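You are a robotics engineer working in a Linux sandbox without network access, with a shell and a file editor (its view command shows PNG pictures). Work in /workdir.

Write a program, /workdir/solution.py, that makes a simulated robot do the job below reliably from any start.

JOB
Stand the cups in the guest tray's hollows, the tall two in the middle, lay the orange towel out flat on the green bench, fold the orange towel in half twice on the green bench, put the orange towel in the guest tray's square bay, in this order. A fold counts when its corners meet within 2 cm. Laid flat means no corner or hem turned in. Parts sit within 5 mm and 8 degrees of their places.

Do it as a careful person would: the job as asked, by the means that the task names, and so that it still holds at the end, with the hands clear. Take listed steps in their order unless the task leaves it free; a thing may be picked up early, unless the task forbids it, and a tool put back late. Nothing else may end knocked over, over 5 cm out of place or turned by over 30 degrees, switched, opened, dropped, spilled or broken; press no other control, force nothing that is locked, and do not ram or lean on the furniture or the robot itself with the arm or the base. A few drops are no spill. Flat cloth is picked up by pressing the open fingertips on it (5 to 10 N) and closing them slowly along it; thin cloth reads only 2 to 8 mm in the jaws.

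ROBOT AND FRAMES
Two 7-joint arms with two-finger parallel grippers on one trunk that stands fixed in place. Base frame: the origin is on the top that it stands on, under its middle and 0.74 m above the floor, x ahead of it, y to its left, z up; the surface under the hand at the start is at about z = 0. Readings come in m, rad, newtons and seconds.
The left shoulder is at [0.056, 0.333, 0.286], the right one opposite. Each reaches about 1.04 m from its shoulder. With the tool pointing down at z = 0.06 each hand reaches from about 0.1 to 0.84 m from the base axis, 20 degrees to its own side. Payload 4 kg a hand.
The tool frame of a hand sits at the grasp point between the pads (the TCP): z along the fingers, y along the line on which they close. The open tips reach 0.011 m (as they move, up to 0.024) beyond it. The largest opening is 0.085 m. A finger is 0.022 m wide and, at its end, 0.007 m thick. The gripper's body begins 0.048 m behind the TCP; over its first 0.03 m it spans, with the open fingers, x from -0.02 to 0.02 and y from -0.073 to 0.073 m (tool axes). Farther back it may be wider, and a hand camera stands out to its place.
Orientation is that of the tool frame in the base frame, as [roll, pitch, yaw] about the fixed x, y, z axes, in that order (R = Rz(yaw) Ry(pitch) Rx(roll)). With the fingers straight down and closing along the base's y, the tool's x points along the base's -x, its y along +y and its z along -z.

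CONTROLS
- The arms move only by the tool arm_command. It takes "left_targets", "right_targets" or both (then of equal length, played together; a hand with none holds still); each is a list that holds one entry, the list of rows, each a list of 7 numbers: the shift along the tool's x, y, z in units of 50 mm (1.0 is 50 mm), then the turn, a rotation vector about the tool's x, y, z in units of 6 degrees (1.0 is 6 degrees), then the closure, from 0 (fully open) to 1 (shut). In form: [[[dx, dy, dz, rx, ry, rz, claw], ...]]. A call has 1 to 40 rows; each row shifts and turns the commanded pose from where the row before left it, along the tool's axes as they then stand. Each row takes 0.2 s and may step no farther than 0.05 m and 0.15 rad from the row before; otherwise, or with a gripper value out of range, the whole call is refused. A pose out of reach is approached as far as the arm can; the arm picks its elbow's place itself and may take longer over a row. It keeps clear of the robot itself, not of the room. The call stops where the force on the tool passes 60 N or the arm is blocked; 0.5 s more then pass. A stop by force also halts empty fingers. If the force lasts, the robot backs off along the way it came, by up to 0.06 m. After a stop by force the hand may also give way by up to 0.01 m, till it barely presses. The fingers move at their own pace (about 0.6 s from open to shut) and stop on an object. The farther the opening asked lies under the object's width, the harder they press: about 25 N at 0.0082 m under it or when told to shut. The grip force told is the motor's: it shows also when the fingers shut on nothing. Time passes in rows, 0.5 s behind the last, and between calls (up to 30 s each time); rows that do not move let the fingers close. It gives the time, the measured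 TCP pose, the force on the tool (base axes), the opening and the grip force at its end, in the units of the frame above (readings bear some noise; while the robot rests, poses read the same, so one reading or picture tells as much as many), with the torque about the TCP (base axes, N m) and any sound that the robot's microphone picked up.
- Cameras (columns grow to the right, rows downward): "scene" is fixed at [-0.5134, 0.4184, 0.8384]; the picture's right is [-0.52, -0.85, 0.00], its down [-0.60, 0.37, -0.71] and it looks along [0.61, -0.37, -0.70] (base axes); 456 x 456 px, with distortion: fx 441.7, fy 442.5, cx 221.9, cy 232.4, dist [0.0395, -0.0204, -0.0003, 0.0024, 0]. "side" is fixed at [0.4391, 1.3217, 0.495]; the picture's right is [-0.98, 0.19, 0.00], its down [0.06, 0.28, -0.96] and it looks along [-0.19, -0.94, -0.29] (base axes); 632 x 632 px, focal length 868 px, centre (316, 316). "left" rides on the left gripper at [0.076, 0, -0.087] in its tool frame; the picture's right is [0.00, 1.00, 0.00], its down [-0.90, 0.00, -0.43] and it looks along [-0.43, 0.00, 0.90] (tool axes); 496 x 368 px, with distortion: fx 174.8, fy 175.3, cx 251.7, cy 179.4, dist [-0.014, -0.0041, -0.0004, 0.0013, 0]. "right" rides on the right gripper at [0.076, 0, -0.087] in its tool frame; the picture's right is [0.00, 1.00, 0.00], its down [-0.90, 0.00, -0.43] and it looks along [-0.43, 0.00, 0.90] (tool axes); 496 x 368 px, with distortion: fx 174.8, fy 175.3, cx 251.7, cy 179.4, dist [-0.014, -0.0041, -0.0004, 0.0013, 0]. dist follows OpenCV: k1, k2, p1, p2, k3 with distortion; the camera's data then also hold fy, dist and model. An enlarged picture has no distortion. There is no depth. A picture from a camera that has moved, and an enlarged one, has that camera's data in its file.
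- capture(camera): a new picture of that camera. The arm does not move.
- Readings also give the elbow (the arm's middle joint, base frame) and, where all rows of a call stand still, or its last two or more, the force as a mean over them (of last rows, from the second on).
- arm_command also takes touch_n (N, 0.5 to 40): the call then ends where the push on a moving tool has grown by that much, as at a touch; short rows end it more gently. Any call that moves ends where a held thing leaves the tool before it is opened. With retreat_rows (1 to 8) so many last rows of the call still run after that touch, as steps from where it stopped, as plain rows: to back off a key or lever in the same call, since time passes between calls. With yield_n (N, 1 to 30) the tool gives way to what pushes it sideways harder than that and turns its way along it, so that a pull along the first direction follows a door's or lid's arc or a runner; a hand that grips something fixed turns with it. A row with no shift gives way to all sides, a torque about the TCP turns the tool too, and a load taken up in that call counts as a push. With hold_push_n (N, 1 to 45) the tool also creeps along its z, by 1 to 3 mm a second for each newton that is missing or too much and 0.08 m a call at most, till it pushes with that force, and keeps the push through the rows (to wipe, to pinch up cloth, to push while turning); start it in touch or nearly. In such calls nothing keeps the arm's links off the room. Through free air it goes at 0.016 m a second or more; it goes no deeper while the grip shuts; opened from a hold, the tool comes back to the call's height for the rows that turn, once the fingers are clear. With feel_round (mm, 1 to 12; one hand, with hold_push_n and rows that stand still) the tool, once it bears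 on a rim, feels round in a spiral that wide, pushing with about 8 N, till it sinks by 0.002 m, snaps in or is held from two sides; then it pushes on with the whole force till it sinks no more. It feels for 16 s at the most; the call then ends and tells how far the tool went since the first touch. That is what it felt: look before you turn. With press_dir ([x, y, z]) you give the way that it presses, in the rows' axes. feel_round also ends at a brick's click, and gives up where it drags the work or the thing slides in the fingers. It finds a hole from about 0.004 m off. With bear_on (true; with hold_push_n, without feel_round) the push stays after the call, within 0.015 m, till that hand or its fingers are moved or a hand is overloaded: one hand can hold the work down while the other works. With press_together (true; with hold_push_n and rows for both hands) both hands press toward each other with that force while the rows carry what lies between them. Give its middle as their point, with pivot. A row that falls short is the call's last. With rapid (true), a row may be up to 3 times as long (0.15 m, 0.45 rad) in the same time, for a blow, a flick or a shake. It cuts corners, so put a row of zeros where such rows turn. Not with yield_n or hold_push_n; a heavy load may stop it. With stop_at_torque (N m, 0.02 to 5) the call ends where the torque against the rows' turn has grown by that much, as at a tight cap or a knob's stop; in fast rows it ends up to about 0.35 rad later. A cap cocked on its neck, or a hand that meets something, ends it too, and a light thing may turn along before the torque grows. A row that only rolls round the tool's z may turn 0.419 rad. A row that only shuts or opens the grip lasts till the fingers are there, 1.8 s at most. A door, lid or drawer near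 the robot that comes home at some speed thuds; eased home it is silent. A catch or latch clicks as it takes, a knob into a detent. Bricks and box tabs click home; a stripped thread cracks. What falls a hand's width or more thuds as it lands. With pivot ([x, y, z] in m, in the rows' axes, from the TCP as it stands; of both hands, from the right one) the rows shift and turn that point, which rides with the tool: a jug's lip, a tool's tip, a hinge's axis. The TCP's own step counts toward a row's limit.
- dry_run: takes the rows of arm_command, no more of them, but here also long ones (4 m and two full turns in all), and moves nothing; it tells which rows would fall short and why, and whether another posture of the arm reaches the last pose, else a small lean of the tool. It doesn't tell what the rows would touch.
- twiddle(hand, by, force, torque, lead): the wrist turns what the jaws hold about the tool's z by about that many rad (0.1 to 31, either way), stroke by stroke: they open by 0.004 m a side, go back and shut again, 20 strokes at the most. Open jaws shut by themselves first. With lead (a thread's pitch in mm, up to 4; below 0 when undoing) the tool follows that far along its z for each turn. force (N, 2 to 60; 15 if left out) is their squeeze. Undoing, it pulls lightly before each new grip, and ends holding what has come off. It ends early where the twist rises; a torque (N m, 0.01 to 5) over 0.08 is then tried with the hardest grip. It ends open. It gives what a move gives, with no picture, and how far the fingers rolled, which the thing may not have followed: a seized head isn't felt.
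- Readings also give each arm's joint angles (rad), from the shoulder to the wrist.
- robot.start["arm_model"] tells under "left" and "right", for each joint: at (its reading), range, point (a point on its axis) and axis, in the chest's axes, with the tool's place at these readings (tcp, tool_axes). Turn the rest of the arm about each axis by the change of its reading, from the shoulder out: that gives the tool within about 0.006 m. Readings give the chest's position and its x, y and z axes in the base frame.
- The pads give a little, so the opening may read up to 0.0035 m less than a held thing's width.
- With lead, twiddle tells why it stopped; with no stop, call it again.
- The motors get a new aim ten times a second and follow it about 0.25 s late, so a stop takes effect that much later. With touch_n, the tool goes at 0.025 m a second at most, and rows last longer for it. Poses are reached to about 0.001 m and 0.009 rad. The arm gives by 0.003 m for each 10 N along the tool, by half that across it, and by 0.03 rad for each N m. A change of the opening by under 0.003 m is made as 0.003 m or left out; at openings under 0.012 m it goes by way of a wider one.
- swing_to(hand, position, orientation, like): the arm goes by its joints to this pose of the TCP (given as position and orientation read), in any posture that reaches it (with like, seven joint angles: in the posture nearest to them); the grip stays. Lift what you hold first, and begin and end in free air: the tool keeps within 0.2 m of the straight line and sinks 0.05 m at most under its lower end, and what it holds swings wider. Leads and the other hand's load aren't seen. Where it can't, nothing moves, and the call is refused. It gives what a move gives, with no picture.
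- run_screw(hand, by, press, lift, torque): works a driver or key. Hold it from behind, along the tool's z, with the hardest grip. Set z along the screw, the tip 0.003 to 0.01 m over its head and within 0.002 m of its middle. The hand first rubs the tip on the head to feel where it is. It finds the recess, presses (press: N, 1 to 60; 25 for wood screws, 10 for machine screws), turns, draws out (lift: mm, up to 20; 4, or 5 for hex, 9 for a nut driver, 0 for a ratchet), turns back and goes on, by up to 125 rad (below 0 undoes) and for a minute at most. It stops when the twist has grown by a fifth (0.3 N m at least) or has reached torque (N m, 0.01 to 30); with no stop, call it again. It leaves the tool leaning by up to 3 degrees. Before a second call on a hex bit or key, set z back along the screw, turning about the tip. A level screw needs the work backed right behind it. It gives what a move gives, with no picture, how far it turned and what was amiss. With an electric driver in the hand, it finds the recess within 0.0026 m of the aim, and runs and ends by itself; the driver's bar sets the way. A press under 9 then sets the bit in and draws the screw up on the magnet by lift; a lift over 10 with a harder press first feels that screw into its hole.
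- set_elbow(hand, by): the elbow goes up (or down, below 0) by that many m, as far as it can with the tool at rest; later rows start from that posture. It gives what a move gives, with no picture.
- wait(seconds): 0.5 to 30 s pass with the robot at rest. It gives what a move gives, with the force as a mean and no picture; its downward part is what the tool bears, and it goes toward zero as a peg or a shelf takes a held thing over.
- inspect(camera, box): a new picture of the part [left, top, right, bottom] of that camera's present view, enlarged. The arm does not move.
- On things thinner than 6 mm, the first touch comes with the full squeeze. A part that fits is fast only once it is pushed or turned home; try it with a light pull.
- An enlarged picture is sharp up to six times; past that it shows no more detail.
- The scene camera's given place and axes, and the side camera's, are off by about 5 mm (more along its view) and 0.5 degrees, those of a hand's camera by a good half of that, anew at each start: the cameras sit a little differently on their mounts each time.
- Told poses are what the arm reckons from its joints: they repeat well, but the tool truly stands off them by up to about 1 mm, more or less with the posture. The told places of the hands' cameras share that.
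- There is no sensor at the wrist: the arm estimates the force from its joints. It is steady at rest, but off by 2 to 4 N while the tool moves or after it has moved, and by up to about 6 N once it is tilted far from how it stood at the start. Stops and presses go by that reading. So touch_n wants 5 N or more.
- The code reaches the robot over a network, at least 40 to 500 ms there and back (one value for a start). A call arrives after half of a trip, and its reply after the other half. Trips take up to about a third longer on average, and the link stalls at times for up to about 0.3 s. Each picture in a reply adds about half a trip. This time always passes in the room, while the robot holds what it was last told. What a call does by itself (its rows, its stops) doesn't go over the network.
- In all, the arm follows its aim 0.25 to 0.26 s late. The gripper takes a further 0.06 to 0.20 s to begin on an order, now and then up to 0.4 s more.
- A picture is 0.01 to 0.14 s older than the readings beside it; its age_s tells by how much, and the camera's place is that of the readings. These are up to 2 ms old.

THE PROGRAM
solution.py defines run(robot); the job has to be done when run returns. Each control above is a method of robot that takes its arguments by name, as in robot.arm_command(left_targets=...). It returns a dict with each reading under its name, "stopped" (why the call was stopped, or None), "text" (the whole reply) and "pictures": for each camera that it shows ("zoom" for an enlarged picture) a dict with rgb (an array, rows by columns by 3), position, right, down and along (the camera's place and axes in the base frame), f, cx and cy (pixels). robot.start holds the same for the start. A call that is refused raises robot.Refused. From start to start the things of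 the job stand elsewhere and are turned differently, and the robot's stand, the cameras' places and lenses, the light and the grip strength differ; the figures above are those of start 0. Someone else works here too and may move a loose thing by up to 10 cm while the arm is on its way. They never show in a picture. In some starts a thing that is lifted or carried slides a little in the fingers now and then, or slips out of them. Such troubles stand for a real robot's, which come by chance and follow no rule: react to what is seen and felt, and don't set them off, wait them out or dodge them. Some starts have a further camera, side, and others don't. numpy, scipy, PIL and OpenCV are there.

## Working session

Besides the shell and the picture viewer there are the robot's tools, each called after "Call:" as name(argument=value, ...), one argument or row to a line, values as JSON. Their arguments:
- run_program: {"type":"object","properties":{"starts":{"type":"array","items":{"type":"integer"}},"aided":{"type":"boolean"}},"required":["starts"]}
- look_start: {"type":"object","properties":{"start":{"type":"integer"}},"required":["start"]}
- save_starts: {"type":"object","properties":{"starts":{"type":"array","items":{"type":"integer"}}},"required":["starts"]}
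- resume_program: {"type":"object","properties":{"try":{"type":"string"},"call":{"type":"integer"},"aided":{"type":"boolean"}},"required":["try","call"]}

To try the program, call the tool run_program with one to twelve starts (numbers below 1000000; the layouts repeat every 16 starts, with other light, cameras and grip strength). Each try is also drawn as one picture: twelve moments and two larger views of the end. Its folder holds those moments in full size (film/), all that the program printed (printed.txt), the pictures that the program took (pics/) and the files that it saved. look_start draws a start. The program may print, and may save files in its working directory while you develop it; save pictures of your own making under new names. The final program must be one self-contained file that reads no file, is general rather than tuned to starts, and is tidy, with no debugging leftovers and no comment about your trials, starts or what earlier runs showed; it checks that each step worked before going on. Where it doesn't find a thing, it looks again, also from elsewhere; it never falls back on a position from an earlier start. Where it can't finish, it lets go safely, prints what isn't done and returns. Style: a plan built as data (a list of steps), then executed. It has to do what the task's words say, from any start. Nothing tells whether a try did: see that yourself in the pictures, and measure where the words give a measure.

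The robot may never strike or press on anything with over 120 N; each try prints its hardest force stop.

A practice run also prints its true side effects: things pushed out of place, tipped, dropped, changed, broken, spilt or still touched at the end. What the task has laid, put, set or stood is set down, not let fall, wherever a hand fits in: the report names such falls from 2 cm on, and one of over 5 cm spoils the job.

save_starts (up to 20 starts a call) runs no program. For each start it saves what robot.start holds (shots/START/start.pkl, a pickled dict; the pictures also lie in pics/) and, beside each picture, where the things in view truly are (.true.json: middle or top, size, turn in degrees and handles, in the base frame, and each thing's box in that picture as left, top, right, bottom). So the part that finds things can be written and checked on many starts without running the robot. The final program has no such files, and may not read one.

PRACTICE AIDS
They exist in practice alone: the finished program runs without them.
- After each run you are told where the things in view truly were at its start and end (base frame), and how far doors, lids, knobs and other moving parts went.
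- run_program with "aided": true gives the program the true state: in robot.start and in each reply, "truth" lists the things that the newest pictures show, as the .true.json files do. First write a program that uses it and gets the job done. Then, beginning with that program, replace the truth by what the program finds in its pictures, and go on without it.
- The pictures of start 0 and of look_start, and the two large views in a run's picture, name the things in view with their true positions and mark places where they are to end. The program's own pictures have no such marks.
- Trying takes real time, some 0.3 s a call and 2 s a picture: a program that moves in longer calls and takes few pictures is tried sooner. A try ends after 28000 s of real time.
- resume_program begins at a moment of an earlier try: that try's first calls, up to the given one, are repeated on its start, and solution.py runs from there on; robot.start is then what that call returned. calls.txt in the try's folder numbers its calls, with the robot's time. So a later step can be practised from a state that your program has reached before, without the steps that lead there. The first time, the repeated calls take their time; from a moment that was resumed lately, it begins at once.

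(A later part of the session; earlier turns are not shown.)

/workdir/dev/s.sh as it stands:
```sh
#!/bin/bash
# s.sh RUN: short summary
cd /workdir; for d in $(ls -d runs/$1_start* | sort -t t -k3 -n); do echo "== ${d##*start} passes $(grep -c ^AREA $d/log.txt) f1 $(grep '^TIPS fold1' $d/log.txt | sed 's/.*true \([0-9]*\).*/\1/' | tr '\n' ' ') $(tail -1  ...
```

Call:
run_program(
  starts=[241,242,252,240,244,245,246,249,251,253,254,255],
  aided=true,
)

```text
start 241: the program ran to its end; ended at 766 s after 260 calls; force stops 0; side effects: none; picture: runs/071_start241/film.png
truly, at the start (base frame, m): low tasting cup middle [0.133, 0.248, 0.014], turned -149.0 degrees; tall aroma cup middle [0.181, -0.034, 0.025], turned 55.0 degrees; tall aroma cup middle [0.242, 0.065, 0.025], turned -85.0 degrees; low tasting cup middle [0.092, 0.129, 0.014], turned 173.0 degrees; orange towel middle [0.336, -0.192, 0.019], its own corners [[0.345, -0.106, 0.002], [0.309, -0.172, 0.001], [0.254, -0.239, 0.002], [0.456, -0.179, 0.016]], 23% lying open; green bench top [0.345, -0.195, 0.0], turned -90.0 degrees; guest tray's square bay top [0.452, 0.23, 0.006], turned -90.0 degrees; guest tray middle [0.42, 0.23, 0.009], turned -90.0 degrees
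truly, at the end (base frame, m): low tasting cup middle [0.327, 0.318, 0.024], turned -156.0 degrees; tall aroma cup middle [0.326, 0.203, 0.035], turned 55.0 degrees; tall aroma cup middle [0.326, 0.257, 0.035], turned -85.0 degrees; low tasting cup middle [0.326, 0.141, 0.024], turned 173.0 degrees; orange towel middle [0.444, -0.075, 0.006], its own corners [[0.307, -0.028, 0.001], [0.424, -0.098, 0.002], [0.626, -0.084, 0.005], [0.407, -0.101, 0.001]], 48% lying open; green bench top [0.345, -0.195, 0.0], turned -90.0 degrees; guest tray's square bay top [0.452, 0.23, 0.006], turned -90.0 degrees; folded teal t-shirt middle [0.33, -0.61, 0.031], turned -89.0 degrees; folded teal t-shirt middle [0.34, -0.606, 0.01], turned -91.0 degrees; teal t-shirt middle [0.629, -0.624, 0.032], its own corners (two of the hem, then the upper outer ends) [[0.611, -0.685, 0.007], [0.605, -0.625, 0.006], [0.609, -0.542, 0.006], [0.662, -0.693, 0.006]], the middle of its top edge [0.649, -0.57, 0.011], 22% lying open; bamboo basket middle [0.62, -0.63, 0.03], turned -90.0 degrees
truly, parts that move: brown carton right top flap turns from 90 (shut) to 0 (open) degrees: -0 at the start, -0 to -0 on the way, -0 at the end; brown carton back top flap turns from 90 (shut) to 0 (open) degrees: 0 at the start, 0 to 0 on the way, 0 at the end; brown carton right wall turns from 90 (shut) to 0 (open) degrees: 2 at the start, 2 to 2 on the way, 2 at the end; brown carton back wall turns from 90 (shut) to 0 (open) degrees: 178 at the start, 178 to 178 on the way, 178 at the end; brown carton right bottom flap turns from 90 (shut) to 0 (open) degrees: -0 at the start, -0 to -0 on the way, -0 at the end
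stand the cups in the tray: the cup is not in the fingers
not done: lay the towel flat; fold the towel in half; bring the first fold's corners together; fold the towel in half again; bring the second fold's corners together; put the towel in the tray's bay; slide the towel to the middle of the bay; bring its corners together in the bay; see that the cups still stand in the tray

start 242: the program ran to its end; ended at 695 s after 252 calls; force stops 0; side effects: none; picture: runs/071_start242/film.png
truly, at the start (base frame, m): low tasting cup middle [0.198, 0.125, 0.014], turned -149.0 degrees; tall aroma cup middle [0.091, 0.174, 0.025], turned 32.0 degrees; tall aroma cup middle [0.287, 0.072, 0.025], turned 93.0 degrees; low tasting cup middle [0.204, 0.282, 0.014], turned 76.0 degrees; orange towel middle [0.385, -0.156, 0.018], its own corners [[0.338, -0.055, 0.001], [0.353, -0.145, 0.001], [0.357, -0.294, 0.002], [0.469, -0.095, 0.021]], 23% lying open; green bench top [0.345, -0.195, 0.0], turned -90.0 degrees; guest tray's square bay top [0.452, 0.23, 0.006], turned -90.0 degrees; guest tray middle [0.42, 0.23, 0.009], turned -90.0 degrees
truly, at the end (base frame, m): low tasting cup middle [0.328, 0.14, 0.024], turned -149.0 degrees; tall aroma cup middle [0.327, 0.202, 0.035], turned 30.0 degrees; tall aroma cup middle [0.326, 0.256, 0.035], turned 93.0 degrees; low tasting cup middle [0.324, 0.317, 0.024], turned 77.0 degrees; orange towel middle [0.376, -0.084, 0.004], its own corners [[0.509, 0.028, 0.001], [0.481, -0.2, 0.001], [0.234, -0.215, 0.005], [0.25, 0.054, 0.001]], 90% lying open; green bench top [0.345, -0.195, 0.0], turned -90.0 degrees; guest tray's square bay top [0.452, 0.23, 0.006], turned -90.0 degrees; folded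 teal t-shirt middle [0.33, -0.61, 0.031], turned -89.0 degrees; folded teal t-shirt middle [0.34, -0.606, 0.01], turned -91.0 degrees; teal t-shirt middle [0.629, -0.624, 0.032], its own corners (two of the hem, then the upper outer ends) [[0.611, -0.685, 0.007], [0.605, -0.625, 0.006], [0.609, -0.542, 0.006], [0.662, -0.693, 0.006]], the middle of its top edge [0.649, -0.57, 0.011], 22% lying open; bamboo basket middle [0.62, -0.63, 0.03], turned -90.0 degrees
truly, parts that move: brown carton right top flap turns from 90 (shut) to 0 (open) degrees: -0 at the start, -0 to -0 on the way, -0 at the end; brown carton back top flap turns from 90 (shut) to 0 (open) degrees: 0 at the start, 0 to 0 on the way, 0 at the end; brown carton right wall turns from 90 (shut) to 0 (open) degrees: 2 at the start, 2 to 2 on the way, 2 at the end; brown carton back wall turns from 90 (shut) to 0 (open) degrees: 178 at the start, 178 to 178 on the way, 178 at the end; brown carton right bottom flap turns from 90 (shut) to 0 (open) degrees: -0 at the start, -0 to -0 on the way, -0 at the end; brown carton back bottom flap turns from 90 (shut) to 0 (open) degrees: 0 at the start, 0 to 0 on the way, 0 at the end
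not done: lay the towel flat; fold the towel in half; bring the first fold's corners together; fold the towel in half again; bring the second fold's corners together; put the towel in the tray's bay; slide the towel to the middle of the bay; bring its corners together in the bay; see that the cups still stand in the tray

start 252: the program ran to its end; ended at 566 s after 233 calls; force stops 0; side effects: none; picture: runs/071_start252/film.png
truly, at the start (base frame, m): low tasting cup middle [0.135, 0.227, 0.014], turned -33.0 degrees; tall aroma cup middle [0.118, 0.045, 0.025], turned -142.0 degrees; tall aroma cup middle [0.281, 0.069, 0.025], turned -12.0 degrees; low tasting cup middle [0.179, 0.119, 0.014], turned -95.0 degrees; orange towel middle [0.443, -0.153, 0.02], its own corners [[0.441, -0.059, 0.002], [0.41, -0.131, 0.001], [0.374, -0.216, 0.001], [0.563, -0.137, 0.011]], 23% lying open; green bench top [0.345, -0.195, 0.0], turned -90.0 degrees; guest tray's square bay top [0.452, 0.23, 0.006], turned -90.0 degrees; guest tray middle [0.42, 0.23, 0.009], turned -90.0 degrees
truly, at the end (base frame, m): low tasting cup middle [0.326, 0.317, 0.024], turned -33.0 degrees; tall aroma cup middle [0.327, 0.203, 0.035], turned -132.0 degrees; tall aroma cup middle [0.326, 0.256, 0.035], turned -12.0 degrees; low tasting cup middle [0.327, 0.142, 0.024], turned -95.0 degrees; orange towel middle [0.449, 0.231, 0.011], its own corners [[0.384, 0.172, 0.007], [0.383, 0.166, 0.018], [0.389, 0.151, 0.014], [0.384, 0.174, 0.012]], 27% lying open; green bench top [0.345, -0.195, 0.0], turned -90.0 degrees; guest tray's square bay top [0.452, 0.23, 0.006], turned -90.0 degrees; guest tray middle [0.42, 0.23, 0.009], turned -90.0 degrees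; folded teal t-shirt middle [0.33, -0.61, 0.031], turned -89.0 degrees; folded teal t-shirt middle [0.34, -0.606, 0.01], turned -91.0 degrees; teal t-shirt middle [0.629, -0.624, 0.032], its own corners (two of the hem, then the upper outer ends) [[0.611, -0.685, 0.007], [0.605, -0.625, 0.006], [0.609, -0.542, 0.006], [0.662, -0.693, 0.006]], the middle of its top edge [0.649, -0.57, 0.011], 22% lying open; bamboo basket middle [0.62, -0.63, 0.03], turned -90.0 degrees; red tape gun middle [0.254, 0.552, 0.029], turned 5.0 degrees
truly, parts that move: brown carton right top flap turns from 90 (shut) to 0 (open) degrees: -0 at the start, -0 to -0 on the way, -0 at the end; brown carton back top flap turns from 90 (shut) to 0 (open) degrees: 0 at the start, 0 to 0 on the way, 0 at the end; brown carton right wall turns from 90 (shut) to 0 (open) degrees: 2 at the start, 2 to 2 on the way, 2 at the end; brown carton back wall turns from 90 (shut) to 0 (open) degrees: 178 at the start, 178 to 178 on the way, 178 at the end; brown carton right bottom flap turns from 90 (shut) to 0 (open) degrees: -0 at the start, -0 to -0 on the way, -0 at the end; brown carton back bottom flap turns from 90 (shut) to 0 (open) degrees: 0 at the start, 0 to 0 on the way, 0 at the end
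done

start 240: the program ran to its end; ended at 517 s after 196 calls; force stops 0; side effects: none; picture: runs/071_start240/film.png
truly, at the start (base frame, m): low tasting cup middle [0.213, 0.237, 0.014], turned -147.0 degrees; tall aroma cup middle [0.025, 0.18, 0.025], turned -79.0 degrees; tall aroma cup middle [0.1, 0.132, 0.025], turned 3.0 degrees; low tasting cup middle [0.183, 0.085, 0.014], turned -44.0 degrees; orange towel middle [0.408, -0.195, 0.019], its own corners [[0.423, -0.109, 0.002], [0.378, -0.175, 0.001], [0.329, -0.248, 0.001], [0.531, -0.185, 0.01]], 24% lying open; green bench top [0.345, -0.195, 0.0], turned -90.0 degrees; guest tray's square bay top [0.452, 0.23, 0.006], turned -90.0 degrees; guest tray middle [0.42, 0.23, 0.009], turned -90.0 degrees; red tape gun middle [0.254, 0.552, 0.029], turned 5.0 degrees; leaflet middle [0.604, 0.775, 0.133], turned -90.0 degrees
truly, at the end (base frame, m): low tasting cup middle [0.326, 0.318, 0.024], turned -147.0 degrees; tall aroma cup middle [0.326, 0.203, 0.035], turned -49.0 degrees; tall aroma cup middle [0.326, 0.257, 0.035], turned 4.0 degrees; low tasting cup middle [0.325, 0.141, 0.024], turned -49.0 degrees; orange towel middle [0.454, 0.225, 0.011], its own corners [[0.525, 0.163, 0.016], [0.513, 0.161, 0.007], [0.517, 0.159, 0.008], [0.515, 0.155, 0.009]], 27% lying open; green bench top [0.345, -0.195, 0.0], turned -90.0 degrees; guest tray's square bay top [0.452, 0.23, 0.006], turned -90.0 degrees; guest tray middle [0.42, 0.23, 0.009], turned -90.0 degrees; folded teal t-shirt middle [0.33, -0.61, 0.031], turned -89.0 degrees; folded teal t-shirt middle [0.34, -0.606, 0.01], turned -91.0 degrees; teal t-shirt middle [0.629, -0.624, 0.032], its own corners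 (two of the hem, then the upper outer ends) [[0.611, -0.685, 0.007], [0.605, -0.625, 0.006], [0.609, -0.542, 0.006], [0.662, -0.693, 0.006]], the middle of its top edge [0.649, -0.57, 0.011], 22% lying open; bamboo basket middle [0.62, -0.63, 0.03], turned -90.0 degrees; red tape gun middle [0.254, 0.552, 0.029], turned 5.0 degrees
done

start 244: the program ran to its end; ended at 395 s after 167 calls; force stops 0; side effects: none; picture: runs/071_start244/film.png
truly, at the start (base frame, m): low tasting cup middle [0.155, 0.342, 0.014], turned 88.0 degrees; tall aroma cup middle [0.181, 0.006, 0.025], turned 109.0 degrees; tall aroma cup middle [0.198, 0.269, 0.025], turned -162.0 degrees; low tasting cup middle [0.084, 0.056, 0.014], turned 172.0 degrees; orange towel middle [0.407, -0.25, 0.018], its own corners [[0.402, -0.143, 0.001], [0.374, -0.229, 0.001], [0.336, -0.345, 0.019], [0.503, -0.209, 0.019]], 24% lying open; green bench top [0.345, -0.195, 0.0], turned -90.0 degrees; guest tray's square bay top [0.452, 0.23, 0.006], turned -90.0 degrees; guest tray middle [0.42, 0.23, 0.009], turned -90.0 degrees; red tape gun middle [0.254, 0.552, 0.029], turned 5.0 degrees
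truly, at the end (base frame, m): low tasting cup middle [0.326, 0.318, 0.024], turned 99.0 degrees; tall aroma cup middle [0.325, 0.202, 0.035], turned 110.0 degrees; tall aroma cup middle [0.326, 0.257, 0.035], turned -162.0 degrees; low tasting cup middle [0.326, 0.142, 0.024], turned 172.0 degrees; orange towel middle [0.452, 0.23, 0.01], its own corners [[0.52, 0.167, 0.016], [0.517, 0.171, 0.007], [0.517, 0.172, 0.009], [0.52, 0.163, 0.008]], 26% lying open; green bench top [0.345, -0.195, 0.0], turned -90.0 degrees; guest tray's square bay top [0.452, 0.23, 0.006], turned -90.0 degrees; guest tray middle [0.42, 0.23, 0.009], turned -90.0 degrees; folded teal t-shirt middle [0.33, -0.61, 0.031], turned -89.0 degrees; folded teal t-shirt middle [0.34, -0.606, 0.01], turned -91.0 degrees; teal t-shirt middle [0.629, -0.624, 0.032], its own corners (two of the hem, then the upper outer ends) [[0.611, -0.685, 0.007], [0.605, -0.625, 0.006], [0.609, -0.542, 0.006], [0.662, -0.693, 0.006]], the middle of its top edge [0.649, -0.57, 0.011], 22% lying open; bamboo basket middle [0.62, -0.63, 0.03], turned -90.0 degrees; red tape gun middle [0.254, 0.552, 0.029], turned 5.0 degrees
truly, parts that move: brown carton right bottom flap turns from 90 (shut) to 0 (open) degrees: -0 at the start, -0 to -0 on the way, -0 at the end; brown carton right wall turns from 90 (shut) to 0 (open) degrees: 2 at the start, 2 to 2 on the way, 2 at the end; brown carton right top flap turns from 90 (shut) to 0 (open) degrees: -0 at the start, -0 to -0 on the way, -0 at the end; brown carton back bottom flap turns from 90 (shut) to 0 (open) degrees: 0 at the start, 0 to 0 on the way, 0 at the end; brown carton back top flap turns from 90 (shut) to 0 (open) degrees: 0 at the start, 0 to 0 on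 the way, 0 at the end; brown carton back wall turns from 90 (shut) to 0 (open) degrees: 178 at the start, 178 to 178 on the way, 178 at the end
done

start 245: the program ran to its end; ended at 415 s after 166 calls; force stops 0; side effects: none; picture: runs/071_start245/film.png
truly, at the start (base frame, m): low tasting cup middle [0.167, 0.231, 0.014], turned -67.0 degrees; tall aroma cup middle [0.241, 0.295, 0.025], turned -156.0 degrees; tall aroma cup middle [0.087, 0.063, 0.025], turned 104.0 degrees; low tasting cup middle [0.18, 0.015, 0.014], turned -177.0 degrees; orange towel middle [0.436, -0.2, 0.017], its own corners [[0.408, -0.12, 0.002], [0.405, -0.193, 0.001], [0.377, -0.263, 0.002], [0.547, -0.146, 0.017]], 24% lying open; green bench top [0.345, -0.195, 0.0], turned -90.0 degrees; guest tray's square bay top [0.452, 0.23, 0.006], turned -90.0 degrees; guest tray middle [0.42, 0.23, 0.009], turned -90.0 degrees; red tape gun middle [0.254, 0.552, 0.029], turned 5.0 degrees
truly, at the end (base frame, m): low tasting cup middle [0.326, 0.317, 0.024], turned -73.0 degrees; tall aroma cup middle [0.327, 0.257, 0.035], turned -156.0 degrees; tall aroma cup middle [0.326, 0.204, 0.035], turned 104.0 degrees; low tasting cup middle [0.326, 0.142, 0.024], turned -177.0 degrees; orange towel middle [0.452, 0.231, 0.01], its own corners [[0.518, 0.167, 0.016], [0.518, 0.172, 0.007], [0.523, 0.17, 0.008], [0.519, 0.165, 0.009]], 26% lying open; green bench top [0.345, -0.195, 0.0], turned -90.0 degrees; guest tray's square bay top [0.452, 0.23, 0.006], turned -90.0 degrees; guest tray middle [0.42, 0.23, 0.009], turned -90.0 degrees; folded teal t-shirt middle [0.33, -0.61, 0.031], turned -89.0 degrees; folded teal t-shirt middle [0.34, -0.606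, 0.01], turned -91.0 degrees; teal t-shirt middle [0.629, -0.624, 0.032], its own corners (two of the hem, then the upper outer ends) [[0.611, -0.685, 0.007], [0.605, -0.625, 0.006], [0.609, -0.542, 0.006], [0.662, -0.693, 0.006]], the middle of its top edge [0.649, -0.57, 0.011], 22% lying open; bamboo basket middle [0.62, -0.63, 0.03], turned -90.0 degrees; red tape gun middle [0.254, 0.552, 0.029], turned 5.0 degrees
truly, parts that move: brown carton right top flap turns from 90 (shut) to 0 (open) degrees: -0 at the start, -0 to -0 on the way, -0 at the end; brown carton back top flap turns from 90 (shut) to 0 (open) degrees: 0 at the start, 0 to 0 on the way, 0 at the end; brown carton right wall turns from 90 (shut) to 0 (open) degrees: 2 at the start, 2 to 2 on the way, 2 at the end; brown carton back wall turns from 90 (shut) to 0 (open) degrees: 178 at the start, 178 to 178 on the way, 178 at the end; brown carton right bottom flap turns from 90 (shut) to 0 (open) degrees: -0 at the start, -0 to -0 on the way, -0 at the end
done

start 246: the program ran to its end; ended at 470 s after 195 calls; force stops 0; side effects: none; picture: runs/071_start246/film.png
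truly, at the start (base frame, m): low tasting cup middle [0.107, -0.014, 0.014], turned 161.0 degrees; tall aroma cup middle [0.186, 0.227, 0.025], turned 178.0 degrees; tall aroma cup middle [0.198, 0.129, 0.025], turned 159.0 degrees; low tasting cup middle [0.073, 0.232, 0.014], turned -43.0 degrees; orange towel middle [0.369, -0.172, 0.018], its own corners [[0.337, -0.09, 0.007], [0.342, -0.167, 0.001], [0.315, -0.268, 0.002], [0.453, -0.103, 0.011]], 24% lying open; green bench top [0.295, -0.195, 0.0], turned -90.0 degrees; guest tray's square bay top [0.402, 0.23, 0.006], turned -90.0 degrees; guest tray middle [0.37, 0.23, 0.009], turned -90.0 degrees; red tape gun middle [0.204, 0.552, 0.029], turned 5.0 degrees
truly, at the end (base frame, m): low tasting cup middle [0.277, 0.317, 0.024], turned 161.0 degrees; tall aroma cup middle [0.275, 0.256, 0.036], turned 171.0 degrees; tall aroma cup middle [0.276, 0.202, 0.035], turned 159.0 degrees; low tasting cup middle [0.276, 0.142, 0.024], turned -13.0 degrees; orange towel middle [0.4, 0.229, 0.01], its own corners [[0.468, 0.166, 0.016], [0.464, 0.169, 0.007], [0.468, 0.166, 0.008], [0.469, 0.164, 0.012]], 25% lying open; green bench top [0.295, -0.195, 0.0], turned -90.0 degrees; guest tray's square bay top [0.402, 0.23, 0.006], turned -90.0 degrees; guest tray middle [0.37, 0.23, 0.009], turned -90.0 degrees; folded teal t-shirt middle [0.28, -0.61, 0.031], turned -89.0 degrees; folded teal t-shirt middle [0.29, -0.606, 0.01], turned -91.0 degrees; teal t-shirt middle [0.579, -0.624, 0.032], its own corners (two of the hem, then the upper outer ends) [[0.561, -0.685, 0.007], [0.555, -0.625, 0.006], [0.559, -0.542, 0.006], [0.612, -0.693, 0.006]], the middle of its top edge [0.599, -0.57, 0.011], 22% lying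 open; bamboo basket middle [0.57, -0.63, 0.03], turned -90.0 degrees; red tape gun middle [0.204, 0.552, 0.029], turned 5.0 degrees
truly, parts that move: brown carton right top flap turns from 90 (shut) to 0 (open) degrees: -0 at the start, -0 to -0 on the way, -0 at the end; brown carton back top flap turns from 90 (shut) to 0 (open) degrees: 0 at the start, 0 to 0 on the way, 0 at the end; brown carton right wall turns from 90 (shut) to 0 (open) degrees: 2 at the start, 2 to 2 on the way, 2 at the end; brown carton back wall turns from 90 (shut) to 0 (open) degrees: 178 at the start, 178 to 178 on the way, 178 at the end
done

start 249: the program ran to its end; ended at 1095 s after 393 calls; force stops 0; side effects: none; picture: runs/071_start249/film.png
truly, at the start (base frame, m): low tasting cup middle [0.191, 0.261, 0.014], turned -74.0 degrees; tall aroma cup middle [-0.001, 0.462, 0.025], turned 96.0 degrees; tall aroma cup middle [0.106, 0.231, 0.025], turned -10.0 degrees; low tasting cup middle [0.167, 0.39, 0.014], turned 50.0 degrees; orange towel middle [0.414, -0.021, 0.017], its own corners [[0.418, 0.065, 0.002], [0.388, -0.004, 0.001], [0.333, -0.101, 0.004], [0.522, 0.005, 0.018]], 23% lying open; green bench top [0.295, -0.045, 0.0], turned -90.0 degrees; guest tray's square bay top [0.402, 0.38, 0.006], turned -90.0 degrees; guest tray middle [0.37, 0.38, 0.009], turned -90.0 degrees; red tape gun middle [0.203, 0.702, 0.029], turned 5.0 degrees; leaflet middle [0.553, 0.925, 0.133], turned -90.0 degrees
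truly, at the end (base frame, m): low tasting cup middle [0.276, 0.291, 0.024], turned -73.0 degrees; tall aroma cup middle [0.275, 0.407, 0.035], turned 37.0 degrees; tall aroma cup middle [0.276, 0.354, 0.035], turned 90.0 degrees; low tasting cup middle [0.275, 0.468, 0.024], turned 49.0 degrees; orange towel middle [0.42, 0.003, 0.002], its own corners [[0.296, 0.144, 0.001], [0.324, -0.091, 0.001], [0.558, -0.134, 0.001], [0.557, 0.135, 0.005]], 96% lying open; green bench top [0.295, -0.045, 0.0], turned -90.0 degrees; guest tray's square bay top [0.402, 0.38, 0.006], turned -90.0 degrees; folded teal t-shirt middle [0.28, -0.46, 0.031], turned -89.0 degrees; folded teal t-shirt middle [0.29, -0.456, 0.01], turned -91.0 degrees; teal t-shirt middle [0.579, -0.474, 0.032], its own corners (two of the hem, then the upper outer ends) [[0.561, -0.535, 0.007], [0.555, -0.475, 0.006], [0.559, -0.392, 0.006], [0.612, -0.543, 0.006]], the middle of its top edge [0.599, -0.42, 0.011], 22% lying open; bamboo basket middle [0.57, -0.48, 0.03], turned -90.0 degrees
could not bring its corners together in the bay; starting over with the towel
not done: lay the towel flat; fold the towel in half; bring the first fold's corners together; fold the towel in half again; bring the second fold's corners together; put the towel in the tray's bay; slide the towel to the middle of the bay; bring its corners together in the bay; see that the cups still stand in the tray

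start 251: the program ran to its end; ended at 426 s after 181 calls; force stops 0; side effects: none; picture: runs/071_start251/film.png
truly, at the start (base frame, m): low tasting cup middle [0.223, 0.268, 0.014], turned 44.0 degrees; tall aroma cup middle [0.183, 0.14, 0.025], turned 34.0 degrees; tall aroma cup middle [0.124, 0.246, 0.025], turned -144.0 degrees; low tasting cup middle [0.176, 0.352, 0.014], turned 161.0 degrees; orange towel middle [0.395, -0.206, 0.016], its own corners [[0.389, -0.121, 0.002], [0.363, -0.194, 0.001], [0.321, -0.302, 0.004], [0.495, -0.159, 0.002]], 25% lying open; green bench top [0.345, -0.145, 0.0], turned -90.0 degrees; guest tray's square bay top [0.452, 0.28, 0.006], turned -90.0 degrees; guest tray middle [0.42, 0.28, 0.009], turned -90.0 degrees; red tape gun middle [0.253, 0.602, 0.029], turned 5.0 degrees
truly, at the end (base frame, m): low tasting cup middle [0.326, 0.191, 0.024], turned 42.0 degrees; tall aroma cup middle [0.326, 0.253, 0.035], turned 6.0 degrees; tall aroma cup middle [0.326, 0.309, 0.035], turned -144.0 degrees; low tasting cup middle [0.324, 0.367, 0.024], turned 160.0 degrees; orange towel middle [0.452, 0.279, 0.01], its own corners [[0.517, 0.218, 0.018], [0.517, 0.221, 0.007], [0.522, 0.22, 0.008], [0.519, 0.214, 0.013]], 26% lying open; green bench top [0.345, -0.145, 0.0], turned -90.0 degrees; guest tray's square bay top [0.452, 0.28, 0.006], turned -90.0 degrees; guest tray middle [0.42, 0.28, 0.009], turned -90.0 degrees; folded teal t-shirt middle [0.33, -0.56, 0.031], turned -89.0 degrees; folded teal t-shirt middle [0.34, -0.556, 0.01], turned -91.0 degrees; teal t-shirt middle [0.629, -0.574, 0.032], its own corners (two of the hem, then the upper outer ends) [[0.611, -0.635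, 0.007], [0.606, -0.575, 0.006], [0.609, -0.492, 0.006], [0.662, -0.643, 0.006]], the middle of its top edge [0.649, -0.52, 0.011], 22% lying open; bamboo basket middle [0.62, -0.58, 0.03], turned -90.0 degrees; red tape gun middle [0.253, 0.602, 0.029], turned 5.0 degrees
stand the cups in the tray: the cup is not in the fingers
done

start 253: the program ran to its end; ended at 432 s after 183 calls; force stops 0; side effects: none; picture: runs/071_start253/film.png
truly, at the start (base frame, m): low tasting cup middle [0.239, 0.276, 0.014], turned 13.0 degrees; tall aroma cup middle [0.108, 0.136, 0.025], turned 127.0 degrees; tall aroma cup middle [0.174, 0.031, 0.025], turned 34.0 degrees; low tasting cup middle [0.16, 0.225, 0.014], turned 24.0 degrees; orange towel middle [0.418, -0.179, 0.018], its own corners [[0.454, -0.099, 0.002], [0.402, -0.154, 0.001], [0.318, -0.194, 0.003], [0.532, -0.206, 0.01]], 22% lying open; green bench top [0.345, -0.195, 0.0], turned -90.0 degrees; guest tray's square bay top [0.452, 0.23, 0.006], turned -90.0 degrees; guest tray middle [0.42, 0.23, 0.009], turned -90.0 degrees; red tape gun middle [0.253, 0.552, 0.029], turned 5.0 degrees
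truly, at the end (base frame, m): low tasting cup middle [0.326, 0.318, 0.024], turned 12.0 degrees; tall aroma cup middle [0.325, 0.202, 0.035], turned 127.0 degrees; tall aroma cup middle [0.326, 0.257, 0.035], turned 34.0 degrees; low tasting cup middle [0.325, 0.142, 0.024], turned 37.0 degrees; orange towel middle [0.452, 0.227, 0.01], its own corners [[0.515, 0.164, 0.017], [0.519, 0.167, 0.007], [0.52, 0.168, 0.008], [0.515, 0.16, 0.009]], 26% lying open; green bench top [0.345, -0.195, 0.0], turned -90.0 degrees; guest tray's square bay top [0.452, 0.23, 0.006], turned -90.0 degrees; guest tray middle [0.42, 0.23, 0.009], turned -90.0 degrees; folded teal t-shirt middle [0.33, -0.61, 0.031], turned -89.0 degrees; folded teal t-shirt middle [0.34, -0.606, 0.01], turned -91.0 degrees; teal t-shirt middle [0.629, -0.624, 0.032], its own corners (two of the hem, then the upper outer ends) [[0.611, -0.685, 0.007], [0.606, -0.625, 0.006], [0.609, -0.542, 0.006], [0.662, -0.693, 0.006]], the middle of its top edge [0.649, -0.57, 0.011], 22% lying open; bamboo basket middle [0.62, -0.63, 0.03], turned -90.0 degrees; red tape gun middle [0.253, 0.552, 0.029], turned 5.0 degrees
truly, parts that move: brown carton right top flap turns from 90 (shut) to 0 (open) degrees: -0 at the start, -0 to -0 on the way, -0 at the end; brown carton back top flap turns from 90 (shut) to 0 (open) degrees: 0 at the start, 0 to 0 on the way, 0 at the end; brown carton right wall turns from 90 (shut) to 0 (open) degrees: 2 at the start, 2 to 2 on the way, 2 at the end; brown carton back wall turns from 90 (shut) to 0 (open) degrees: 178 at the start, 178 to 178 on the way, 178 at the end; brown carton right bottom flap turns from 90 (shut) to 0 (open) degrees: -0 at the start, -0 to -0 on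 the way, -0 at the end
stand the cups in the tray: the cup is not in the fingers
done

start 254: the program ran to its end; ended at 434 s after 177 calls; force stops 0; side effects: none; picture: runs/071_start254/film.png
truly, at the start (base frame, m): low tasting cup middle [0.164, 0.329, 0.014], turned 55.0 degrees; tall aroma cup middle [0.222, 0.184, 0.025], turned 141.0 degrees; tall aroma cup middle [0.168, 0.004, 0.025], turned -2.0 degrees; low tasting cup middle [0.08, 0.18, 0.014], turned -170.0 degrees; orange towel middle [0.441, -0.165, 0.018], its own corners [[0.443, -0.073, 0.003], [0.412, -0.139, 0.001], [0.368, -0.224, 0.004], [0.56, -0.156, 0.016]], 24% lying open; green bench top [0.345, -0.195, 0.0], turned -90.0 degrees; guest tray's square bay top [0.452, 0.23, 0.006], turned -90.0 degrees; guest tray middle [0.42, 0.23, 0.009], turned -90.0 degrees; red tape gun middle [0.253, 0.552, 0.029], turned 5.0 degrees
truly, at the end (base frame, m): low tasting cup middle [0.326, 0.319, 0.024], turned 55.0 degrees; tall aroma cup middle [0.326, 0.256, 0.035], turned 141.0 degrees; tall aroma cup middle [0.326, 0.203, 0.035], turned -4.0 degrees; low tasting cup middle [0.326, 0.142, 0.024], turned -171.0 degrees; orange towel middle [0.453, 0.228, 0.01], its own corners [[0.516, 0.164, 0.019], [0.518, 0.167, 0.007], [0.522, 0.164, 0.008], [0.517, 0.161, 0.009]], 26% lying open; green bench top [0.345, -0.195, 0.0], turned -90.0 degrees; guest tray's square bay top [0.452, 0.23, 0.006], turned -90.0 degrees; guest tray middle [0.42, 0.23, 0.009], turned -90.0 degrees; folded teal t-shirt middle [0.33, -0.61, 0.031], turned -89.0 degrees; folded teal t-shirt middle [0.34, -0.606, 0.01], turned -91.0 degrees; teal t-shirt middle [0.629, -0.624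, 0.032], its own corners (two of the hem, then the upper outer ends) [[0.611, -0.685, 0.007], [0.606, -0.625, 0.006], [0.609, -0.542, 0.006], [0.662, -0.693, 0.006]], the middle of its top edge [0.649, -0.57, 0.011], 22% lying open; bamboo basket middle [0.62, -0.63, 0.03], turned -90.0 degrees; red tape gun middle [0.253, 0.552, 0.029], turned 5.0 degrees
done

start 255: the program ran to its end; ended at 514 s after 191 calls; force stops 0; side effects: none; picture: runs/071_start255/film.png
truly, at the start (base frame, m): low tasting cup middle [0.245, 0.298, 0.014], turned 175.0 degrees; tall aroma cup middle [0.085, 0.063, 0.025], turned -29.0 degrees; tall aroma cup middle [0.151, 0.118, 0.025], turned -134.0 degrees; low tasting cup middle [0.176, 0.314, 0.014], turned 89.0 degrees; orange towel middle [0.384, -0.254, 0.018], its own corners [[0.402, -0.168, 0.003], [0.361, -0.23, 0.001], [0.295, -0.314, 0.004], [0.503, -0.265, 0.013]], 23% lying open; green bench top [0.345, -0.195, 0.0], turned -90.0 degrees; guest tray's square bay top [0.452, 0.23, 0.006], turned -90.0 degrees; guest tray middle [0.42, 0.23, 0.009], turned -90.0 degrees; red tape gun middle [0.253, 0.552, 0.029], turned 5.0 degrees
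truly, at the end (base frame, m): low tasting cup middle [0.326, 0.142, 0.024], turned 175.0 degrees; tall aroma cup middle [0.327, 0.203, 0.035], turned -29.0 degrees; tall aroma cup middle [0.325, 0.258, 0.035], turned -134.0 degrees; low tasting cup middle [0.325, 0.319, 0.024], turned 79.0 degrees; orange towel middle [0.454, 0.229, 0.01], its own corners [[0.517, 0.164, 0.018], [0.519, 0.169, 0.007], [0.522, 0.17, 0.007], [0.519, 0.163, 0.008]], 26% lying open; green bench top [0.345, -0.195, 0.0], turned -90.0 degrees; guest tray's square bay top [0.452, 0.23, 0.006], turned -90.0 degrees; guest tray middle [0.42, 0.23, 0.009], turned -90.0 degrees; folded teal t-shirt middle [0.33, -0.61, 0.031], turned -89.0 degrees; folded teal t-shirt middle [0.34, -0.606, 0.01], turned -91.0 degrees; teal t-shirt middle [0.629, -0.624, 0.032], its own corners (two of the hem, then the upper outer ends) [[0.611, -0.685, 0.007], [0.606, -0.625, 0.006], [0.609, -0.542, 0.006], [0.662, -0.693, 0.006]], the middle of its top edge [0.649, -0.57, 0.011], 22% lying open; bamboo basket middle [0.62, -0.63, 0.03], turned -90.0 degrees; red tape gun middle [0.253, 0.552, 0.029], turned 5.0 degrees
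stand the cups in the tray: the cup is not in the fingers
done
```

```bash
cd /workdir; dev/s.sh 071; python3 dev/trk.py 071 | cut -c1-130 | grep -vE "SIZE|pinched"
```

```text
== 240 passes 4 f1 5 10  done
HELD [0.0029]; 
   fold2 4 est 12 true 14/8 [[5,5,1],[4,1,2],[0,3,3],[0,-1,13]]  HELD [0.0045]; BAY [-2,2] [0,-1] 5; VAR slide; BAY [0,0] [1,-3] 1; 
   bay 4 est 19 true 19/18 [[6,13,1],[4,10,2],[0,12,3],[12,0,9]]  VAR draw 0.012 0.016 0.022 -0.003; BAY [1,-3] [2,-6] 0; 
   bay 4 est 15 true 15/13 [[5,12,1],[3,8,2],[-1,10,3],[7,0,10]]  
== 241 passes 17 f1  not done: lay the towel flat; fold the towel in half; bring 

   TROUBLE stand the cups in the tray the cup is not in the fingers  
== 242 passes 17 f1  not done: lay the towel flat; fold the towel in half; bring 

== 244 passes 3 f1 6 10  done
HELD [0.0027]; 
   fold2 4 est 10 true 17/14 [[15,-1,1],[1,-1,2],[15,-1,3],[1,2,10]]  HELD [0.006]; BAY [-2,0] [0,0] 1; 
   bay 4 est 9 true 10/9 [[8,4,1],[0,1,2],[9,4,3],[4,1,10]]  
== 245 passes 3 f1 7 14  done
HELD [0.0029]; 
   fold2 4 est 12 true 12/7 [[6,3,1],[4,-2,2],[-1,3,3],[0,4,11]]  HELD [0.0039]; BAY [-1,3] [1,1] 1; 
   bay 4 est 11 true 10/7 [[7,5,1],[5,0,2],[0,4,3],[2,5,10]]  
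== 246 passes 3 f1 7 5  done
HELD [0.0036]; 
   fold2 4 est 11 true 12/8 [[7,7,1],[3,2,2],[1,2,7],[1,4,11]]  HELD [0.004]; BAY [-3,0] [-2,-1] 1; 
   bay 4 est 11 true 10/7 [[4,8,1],[1,4,2],[-1,3,6],[1,4,10]]  
== 249 passes 19 f1 5 10  not done: lay the towel flat; fold the towel in half; bring 
HELD [0.0027]; 
   fold2 4 est 12 true 11/6 [[2,2,1],[0,-1,3],[-3,3,7],[3,3,12]]  HELD [0.0015]; HELD [0.0019]; BAY [4,-12] [4,-13] 6; VAR slide; BAY [1,0] [1,-1] 1; 
   bay 4 est 43 true 43/43 [[4,20,1],[3,18,2],[1,24,6],[38,2,8]]  VAR draw 0.034 0.016 0.022 -0.003; BAY [4,-15] [4,-17] -3; 
   bay 4 est 35 true 36/34 [[2,18,1],[14,18,1],[0,23,3],[26,2,14]]  VAR draw 0.023 0.016 0.022 -0.003; BAY [5,-25] [6,-28] -6; 
   bay 4 est 33 true 35/32 [[0,18,1],[16,17,1],[-1,23,2],[22,1,16]]  VAR draw 0.022 0.016 0.022 -0.003; BAY [6,-32] [6,-35] -8; 
   bay 4 est 22 true 30/27 [[4,15,1],[15,16,1],[3,20,2],[22,1,16]]  
   RESTART bring its corners together in the bay  
   HANGOUT  HELD [0.0019]; HELD [0.0027,0.0023]; HELD [0.0042,0.0023]; HELD [0.0023,0.0042]; HELD [0.0023,0.0023]; HELD [0.0,0.0023]; HELD [0.0,0.0023]; HELD [0.0065,0.0023]; 
   HANGOUT  HELD [0.0027]; HELD [0.0,0.0023]; HELD [0.0023,0.0023]; HELD [0.0065,0.0068]; HELD [0.0019,0.0]; HELD [0.0061,0.0061]; HELD [0.0023,0.0023]; HELD [0.0023,0.0023]; 
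== 251 passes 3 f1 10 6  done

   TROUBLE stand the cups in the tray the cup is not in the fingers  HELD [0.0029]; 
   fold2 4 est 13 true 12/8 [[8,5,1],[6,0,2],[1,5,7],[1,7,11]]  HELD [0.0045]; BAY [-2,2] [-1,0] 2; 
   bay 4 est 11 true 11/7 [[7,8,1],[6,3,2],[0,6,7],[4,8,12]]  
== 252 passes 5 f1 19 3  done
HELD [0.0072]; 
   fold2 4 est 13 true 23/21 [[18,0,1],[22,0,6],[13,1,12],[2,5,15]]  HELD [0.0024]; BAY [1,-7] [-2,-5] -4; VAR slide; BAY [0,-2] [-3,0] -1; 
   bay 4 est 20 true 27/23 [[21,1,1],[23,1,6],[23,0,12],[2,9,18]]  VAR comb; BAY [1,-1] [-2,0] 0; 
   bay 4 est 22 true 26/22 [[22,2,1],[24,2,6],[23,1,12],[3,10,17]]  VAR draw 0.019 0.016 0.022 -0.003; BAY [-1,-8] [-4,-6] 2; 
   bay 4 est 19 true 24/24 [[23,1,1],[24,1,6],[1,5,7],[16,0,12]]  VAR slide; BAY [1,0] [-3,1] 1; 
== 253 passes 3 f1 2 9  done

   TROUBLE stand the cups in the tray the cup is not in the fingers  HELD [0.0027]; 
   fold2 4 est 13 true 12/9 [[3,0,1],[5,-1,3],[-2,5,4],[3,5,12]]  HELD [0.0044]; BAY [-4,1] [-2,-2] 0; VAR slide; BAY [-2,0] [1,-3] 0; 
   bay 4 est 12 true 11/9 [[7,2,1],[8,1,2],[0,6,3],[4,6,11]]  
== 254 passes 3 f1 5 12  done
HELD [0.0028]; 
   fold2 4 est 16 true 15/8 [[2,3,1],[-1,-1,2],[-2,5,4],[1,6,15]]  HELD [0.0036]; BAY [-3,3] [-1,0] 2; VAR slide; BAY [-1,0] [1,-2] 0; 
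   bay 4 est 13 true 13/6 [[6,4,1],[3,0,2],[0,5,3],[3,6,13]]  
== 255 passes 3 f1 2 16  done

   TROUBLE stand the cups in the tray the cup is not in the fingers  HELD [0.0027]; 
   fold2 4 est 18 true 16/11 [[5,4,1],[7,0,1],[1,5,2],[-1,7,13]]  HELD [0.0042]; BAY [-2,4] [0,2] 2; VAR slide; BAY [0,1] [2,-1] 0; 
   bay 4 est 15 true 13/8 [[9,2,1],[8,5,1],[2,5,2],[3,7,12]]  
071_start240
  fold1    [2, -1, 4] [-7, -7, 3]
    HELD [0.0029]
  2        [481, -231, 1] [3, -1, 1] [1, -5, 2] [5, -6, 12] top 0.018 gap 14/8
    HELD [0.0045]
  bay      [517, 172, 7] [3, -2, 1] [2, -6, 2] [12, 7, 8] top 0.027 gap 17/16
    BAY [-2, 2] [0, -1] 5
    VAR slide
  bay      [514, 165, 7] [3, -1, 1] [1, -6, 2] [13, 7, 8] top 0.027 gap 19/18
    BAY [0, 0] [1, -3] 1
    VAR draw 0.012 0.016 0.022 -0.003
  bay      [513, 161, 7] [4, -2, 1] [2, -6, 2] [12, 2, 9] top 0.025 gap 15/13
    BAY [1, -3] [2, -6] 0
071_start241
071_start242
071_start244
  fold1    [0, 0, 6] [-3, -1, 10]
    HELD [0.0027]
  2        [484, -214, 1] [0, 0, 2] [0, -14, 1] [-3, -14, 9] top 0.022 gap 17/14
    HELD [0.006]
  bay      [517, 171, 7] [0, 1, 2] [3, -8, 1] [3, -4, 9] top 0.025 gap 10/9
    BAY [-2, 0] [0, 0] 1
071_start245
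  fold1    [6, -2, 2] [-3, -4, 13]
    HELD [0.0029]
  2        [482, -216, 1] [5, -2, 1] [0, -7, 2] [-1, -6, 10] top 0.02 gap 12/7
    HELD [0.0039]
  bay      [518, 172, 7] [5, -2, 1] [1, -7, 2] [0, -5, 9] top 0.023 gap 10/7
    BAY [-1, 3] [1, 1] 1
071_start246
  fold1    [5, -4, 2] [1, -5, 2]
    HELD [0.0036]
  2        [461, -220, 1] [5, -4, 1] [5, -6, 6] [3, -6, 10] top 0.018 gap 12/8
    HELD [0.004]
  bay      [464, 169, 7] [4, -3, 1] [5, -5, 5] [4, -3, 9] top 0.023 gap 10/7
    BAY [-3, 0] [-2, -1] 1
071_start249
  fold1    [4, -2, 2] [-3, -6, 7]
    HELD [0.0027]
  2        [462, -137, 1] [3, -2, 2] [-1, -5, 6] [-1, 1, 11] top 0.02 gap 11/6
    HELD [0.0015]
  2        [465, -148, 1] [4, -2, 1] [0, -5, 6] [12, 24, 7] top 0.023 gap 31/31
    HELD [0.0019]
  bay      [471, 302, 7] [2, -2, 1] [-3, -4, 5] [15, 36, 6] top 0.024 gap 44/44
    BAY [4, -12] [4, -13] 6
    VAR slide
  bay      [461, 306, 7] [2, -1, 1] [-4, -3, 5] [18, 34, 7] top 0.023 gap 43/43
    BAY [1, 0] [1, -1] 1
    VAR draw 0.034 0.016 0.022 -0.003
  bay      [460, 301, 7] [-1, -12, 0] [-6, -14, 2] [17, 11, 13] top 0.027 gap 36/34
    BAY [4, -15] [4, -17] -3
    VAR draw 0.023 0.016 0.022 -0.003
  bay      [458, 292, 7] [-3, -16, 0] [-8, -16, 1] [17, 4, 15] top 0.029 gap 35/32
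    BAY [5, -25] [6, -28] -6
    VAR draw 0.022 0.016 0.022 -0.003
  bay      [456, 282, 7] [-1, -11, 0] [-6, -11, 1] [16, 4, 15] top 0.029 gap 30/27
    BAY [6, -32] [6, -35] -8
    HELD [0.0019]
    HELD [0.0027, 0.0023]
    HELD [0.0042, 0.0023]
    HELD [0.0023, 0.0042]
    HELD [0.0023, 0.0023]
    HELD [0.0, 0.0023]
    HELD [0.0, 0.0023]
    HELD [0.0065, 0.0023]
    HELD [0.0027]
    HELD [0.0, 0.0023]
    HELD [0.0023, 0.0023]
    HELD [0.0065, 0.0068]
    HELD [0.0019, 0.0]
    HELD [0.0061, 0.0061]
    HELD [0.0023, 0.0023]
    HELD [0.0023, 0.0023]
071_start251
  fold1    [5, -1, 9] [4, -4, 2]
    HELD [0.0029]
  2        [481, -171, 1] [5, -2, 1] [0, -7, 6] [-2, -6, 10] top 0.019 gap 12/8
    HELD [0.0045]
  bay      [517, 221, 7] [5, -1, 1] [2, -7, 6] [0, -3, 11] top 0.024 gap 11/7
    BAY [-2, 2] [-1, 0] 2
071_start252
  fold1    [5, 8, 16] [0, 3, 1]
    HELD [0.0072]
  2        [377, -222, 1] [-1, 4, 5] [5, -16, 14] [1, -5, 11] top 0.02 gap 23/21
    HELD [0.0024]
  bay      [381, 170, 7] [0, 2, 5] [7, -20, 16] [-1, 2, 10] top 0.027 gap 27/23
    BAY [1, -7] [-2, -5] -4
    VAR slide
  bay      [383, 171, 7] [0, 2, 5] [8, -19, 17] [-1, 2, 11] top 0.026 gap 27/23
    BAY [0, -2] [-3, 0] -1
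    VAR comb
  bay      [384, 171, 7] [0, 2, 5] [8, -19, 16] [-1, 1, 11] top 0.026 gap 26/22
    BAY [1, -1] [-2, 0] 0
    VAR draw 0.019 0.016 0.022 -0.003
  bay      [385, 164, 7] [0, 1, 5] [5, -22, 6] [-1, -7, 11] top 0.024 gap 24/24
    BAY [-1, -8] [-4, -6] 2
    VAR slide
  bay      [384, 172, 7] [0, 2, 5] [5, -21, 7] [-1, -6, 11] top 0.024 gap 24/24
    BAY [1, 0] [-3, 1] 1
071_start253
  fold1    [0, 1, 2] [-1, -3, 8]
    HELD [0.0027]
  2        [483, -217, 1] [1, 2, 2] [-5, -5, 3] [-5, 0, 11] top 0.018 gap 12/9
    HELD [0.0044]
  bay      [516, 168, 7] [1, 1, 1] [-4, -7, 2] [-4, -4, 11] top 0.025 gap 12/9
    BAY [-4, 1] [-2, -2] 0
    VAR slide
  bay      [519, 167, 7] [1, 1, 1] [-4, -7, 2] [-4, -3, 10] top 0.025 gap 11/9
    BAY [-2, 0] [1, -3] 0
071_start254
  fold1    [4, -3, 2] [-1, -8, 9]
    HELD [0.0028]
  2        [482, -216, 1] [4, -3, 1] [-2, -3, 3] [-3, 0, 14] top 0.018 gap 15/8
    HELD [0.0036]
  bay      [518, 172, 7] [4, -4, 1] [-1, -6, 2] [-2, -4, 11] top 0.023 gap 12/6
    BAY [-3, 3] [-1, 0] 2
    VAR slide
  bay      [518, 167, 7] [4, -3, 1] [-1, -6, 2] [-2, -3, 12] top 0.023 gap 13/6
    BAY [-1, 0] [1, -2] 0
071_start255
  fold1    [2, 1, 1] [-1, -8, 14]
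    HELD [0.0027]
  2        [477, -232, 1] [4, 1, 0] [-1, -4, 1] [-4, -6, 12] top 0.02 gap 16/11
    HELD [0.0042]
  bay      [518, 173, 7] [4, 2, 0] [0, -6, 1] [-1, -5, 11] top 0.024 gap 14/9
    BAY [-2, 4] [0, 2] 2
    VAR slide
  bay      [519, 169, 7] [3, 1, 0] [0, -6, 1] [-2, -5, 11] top 0.024 gap 13/8
    BAY [0, 1] [2, -1] 0
```

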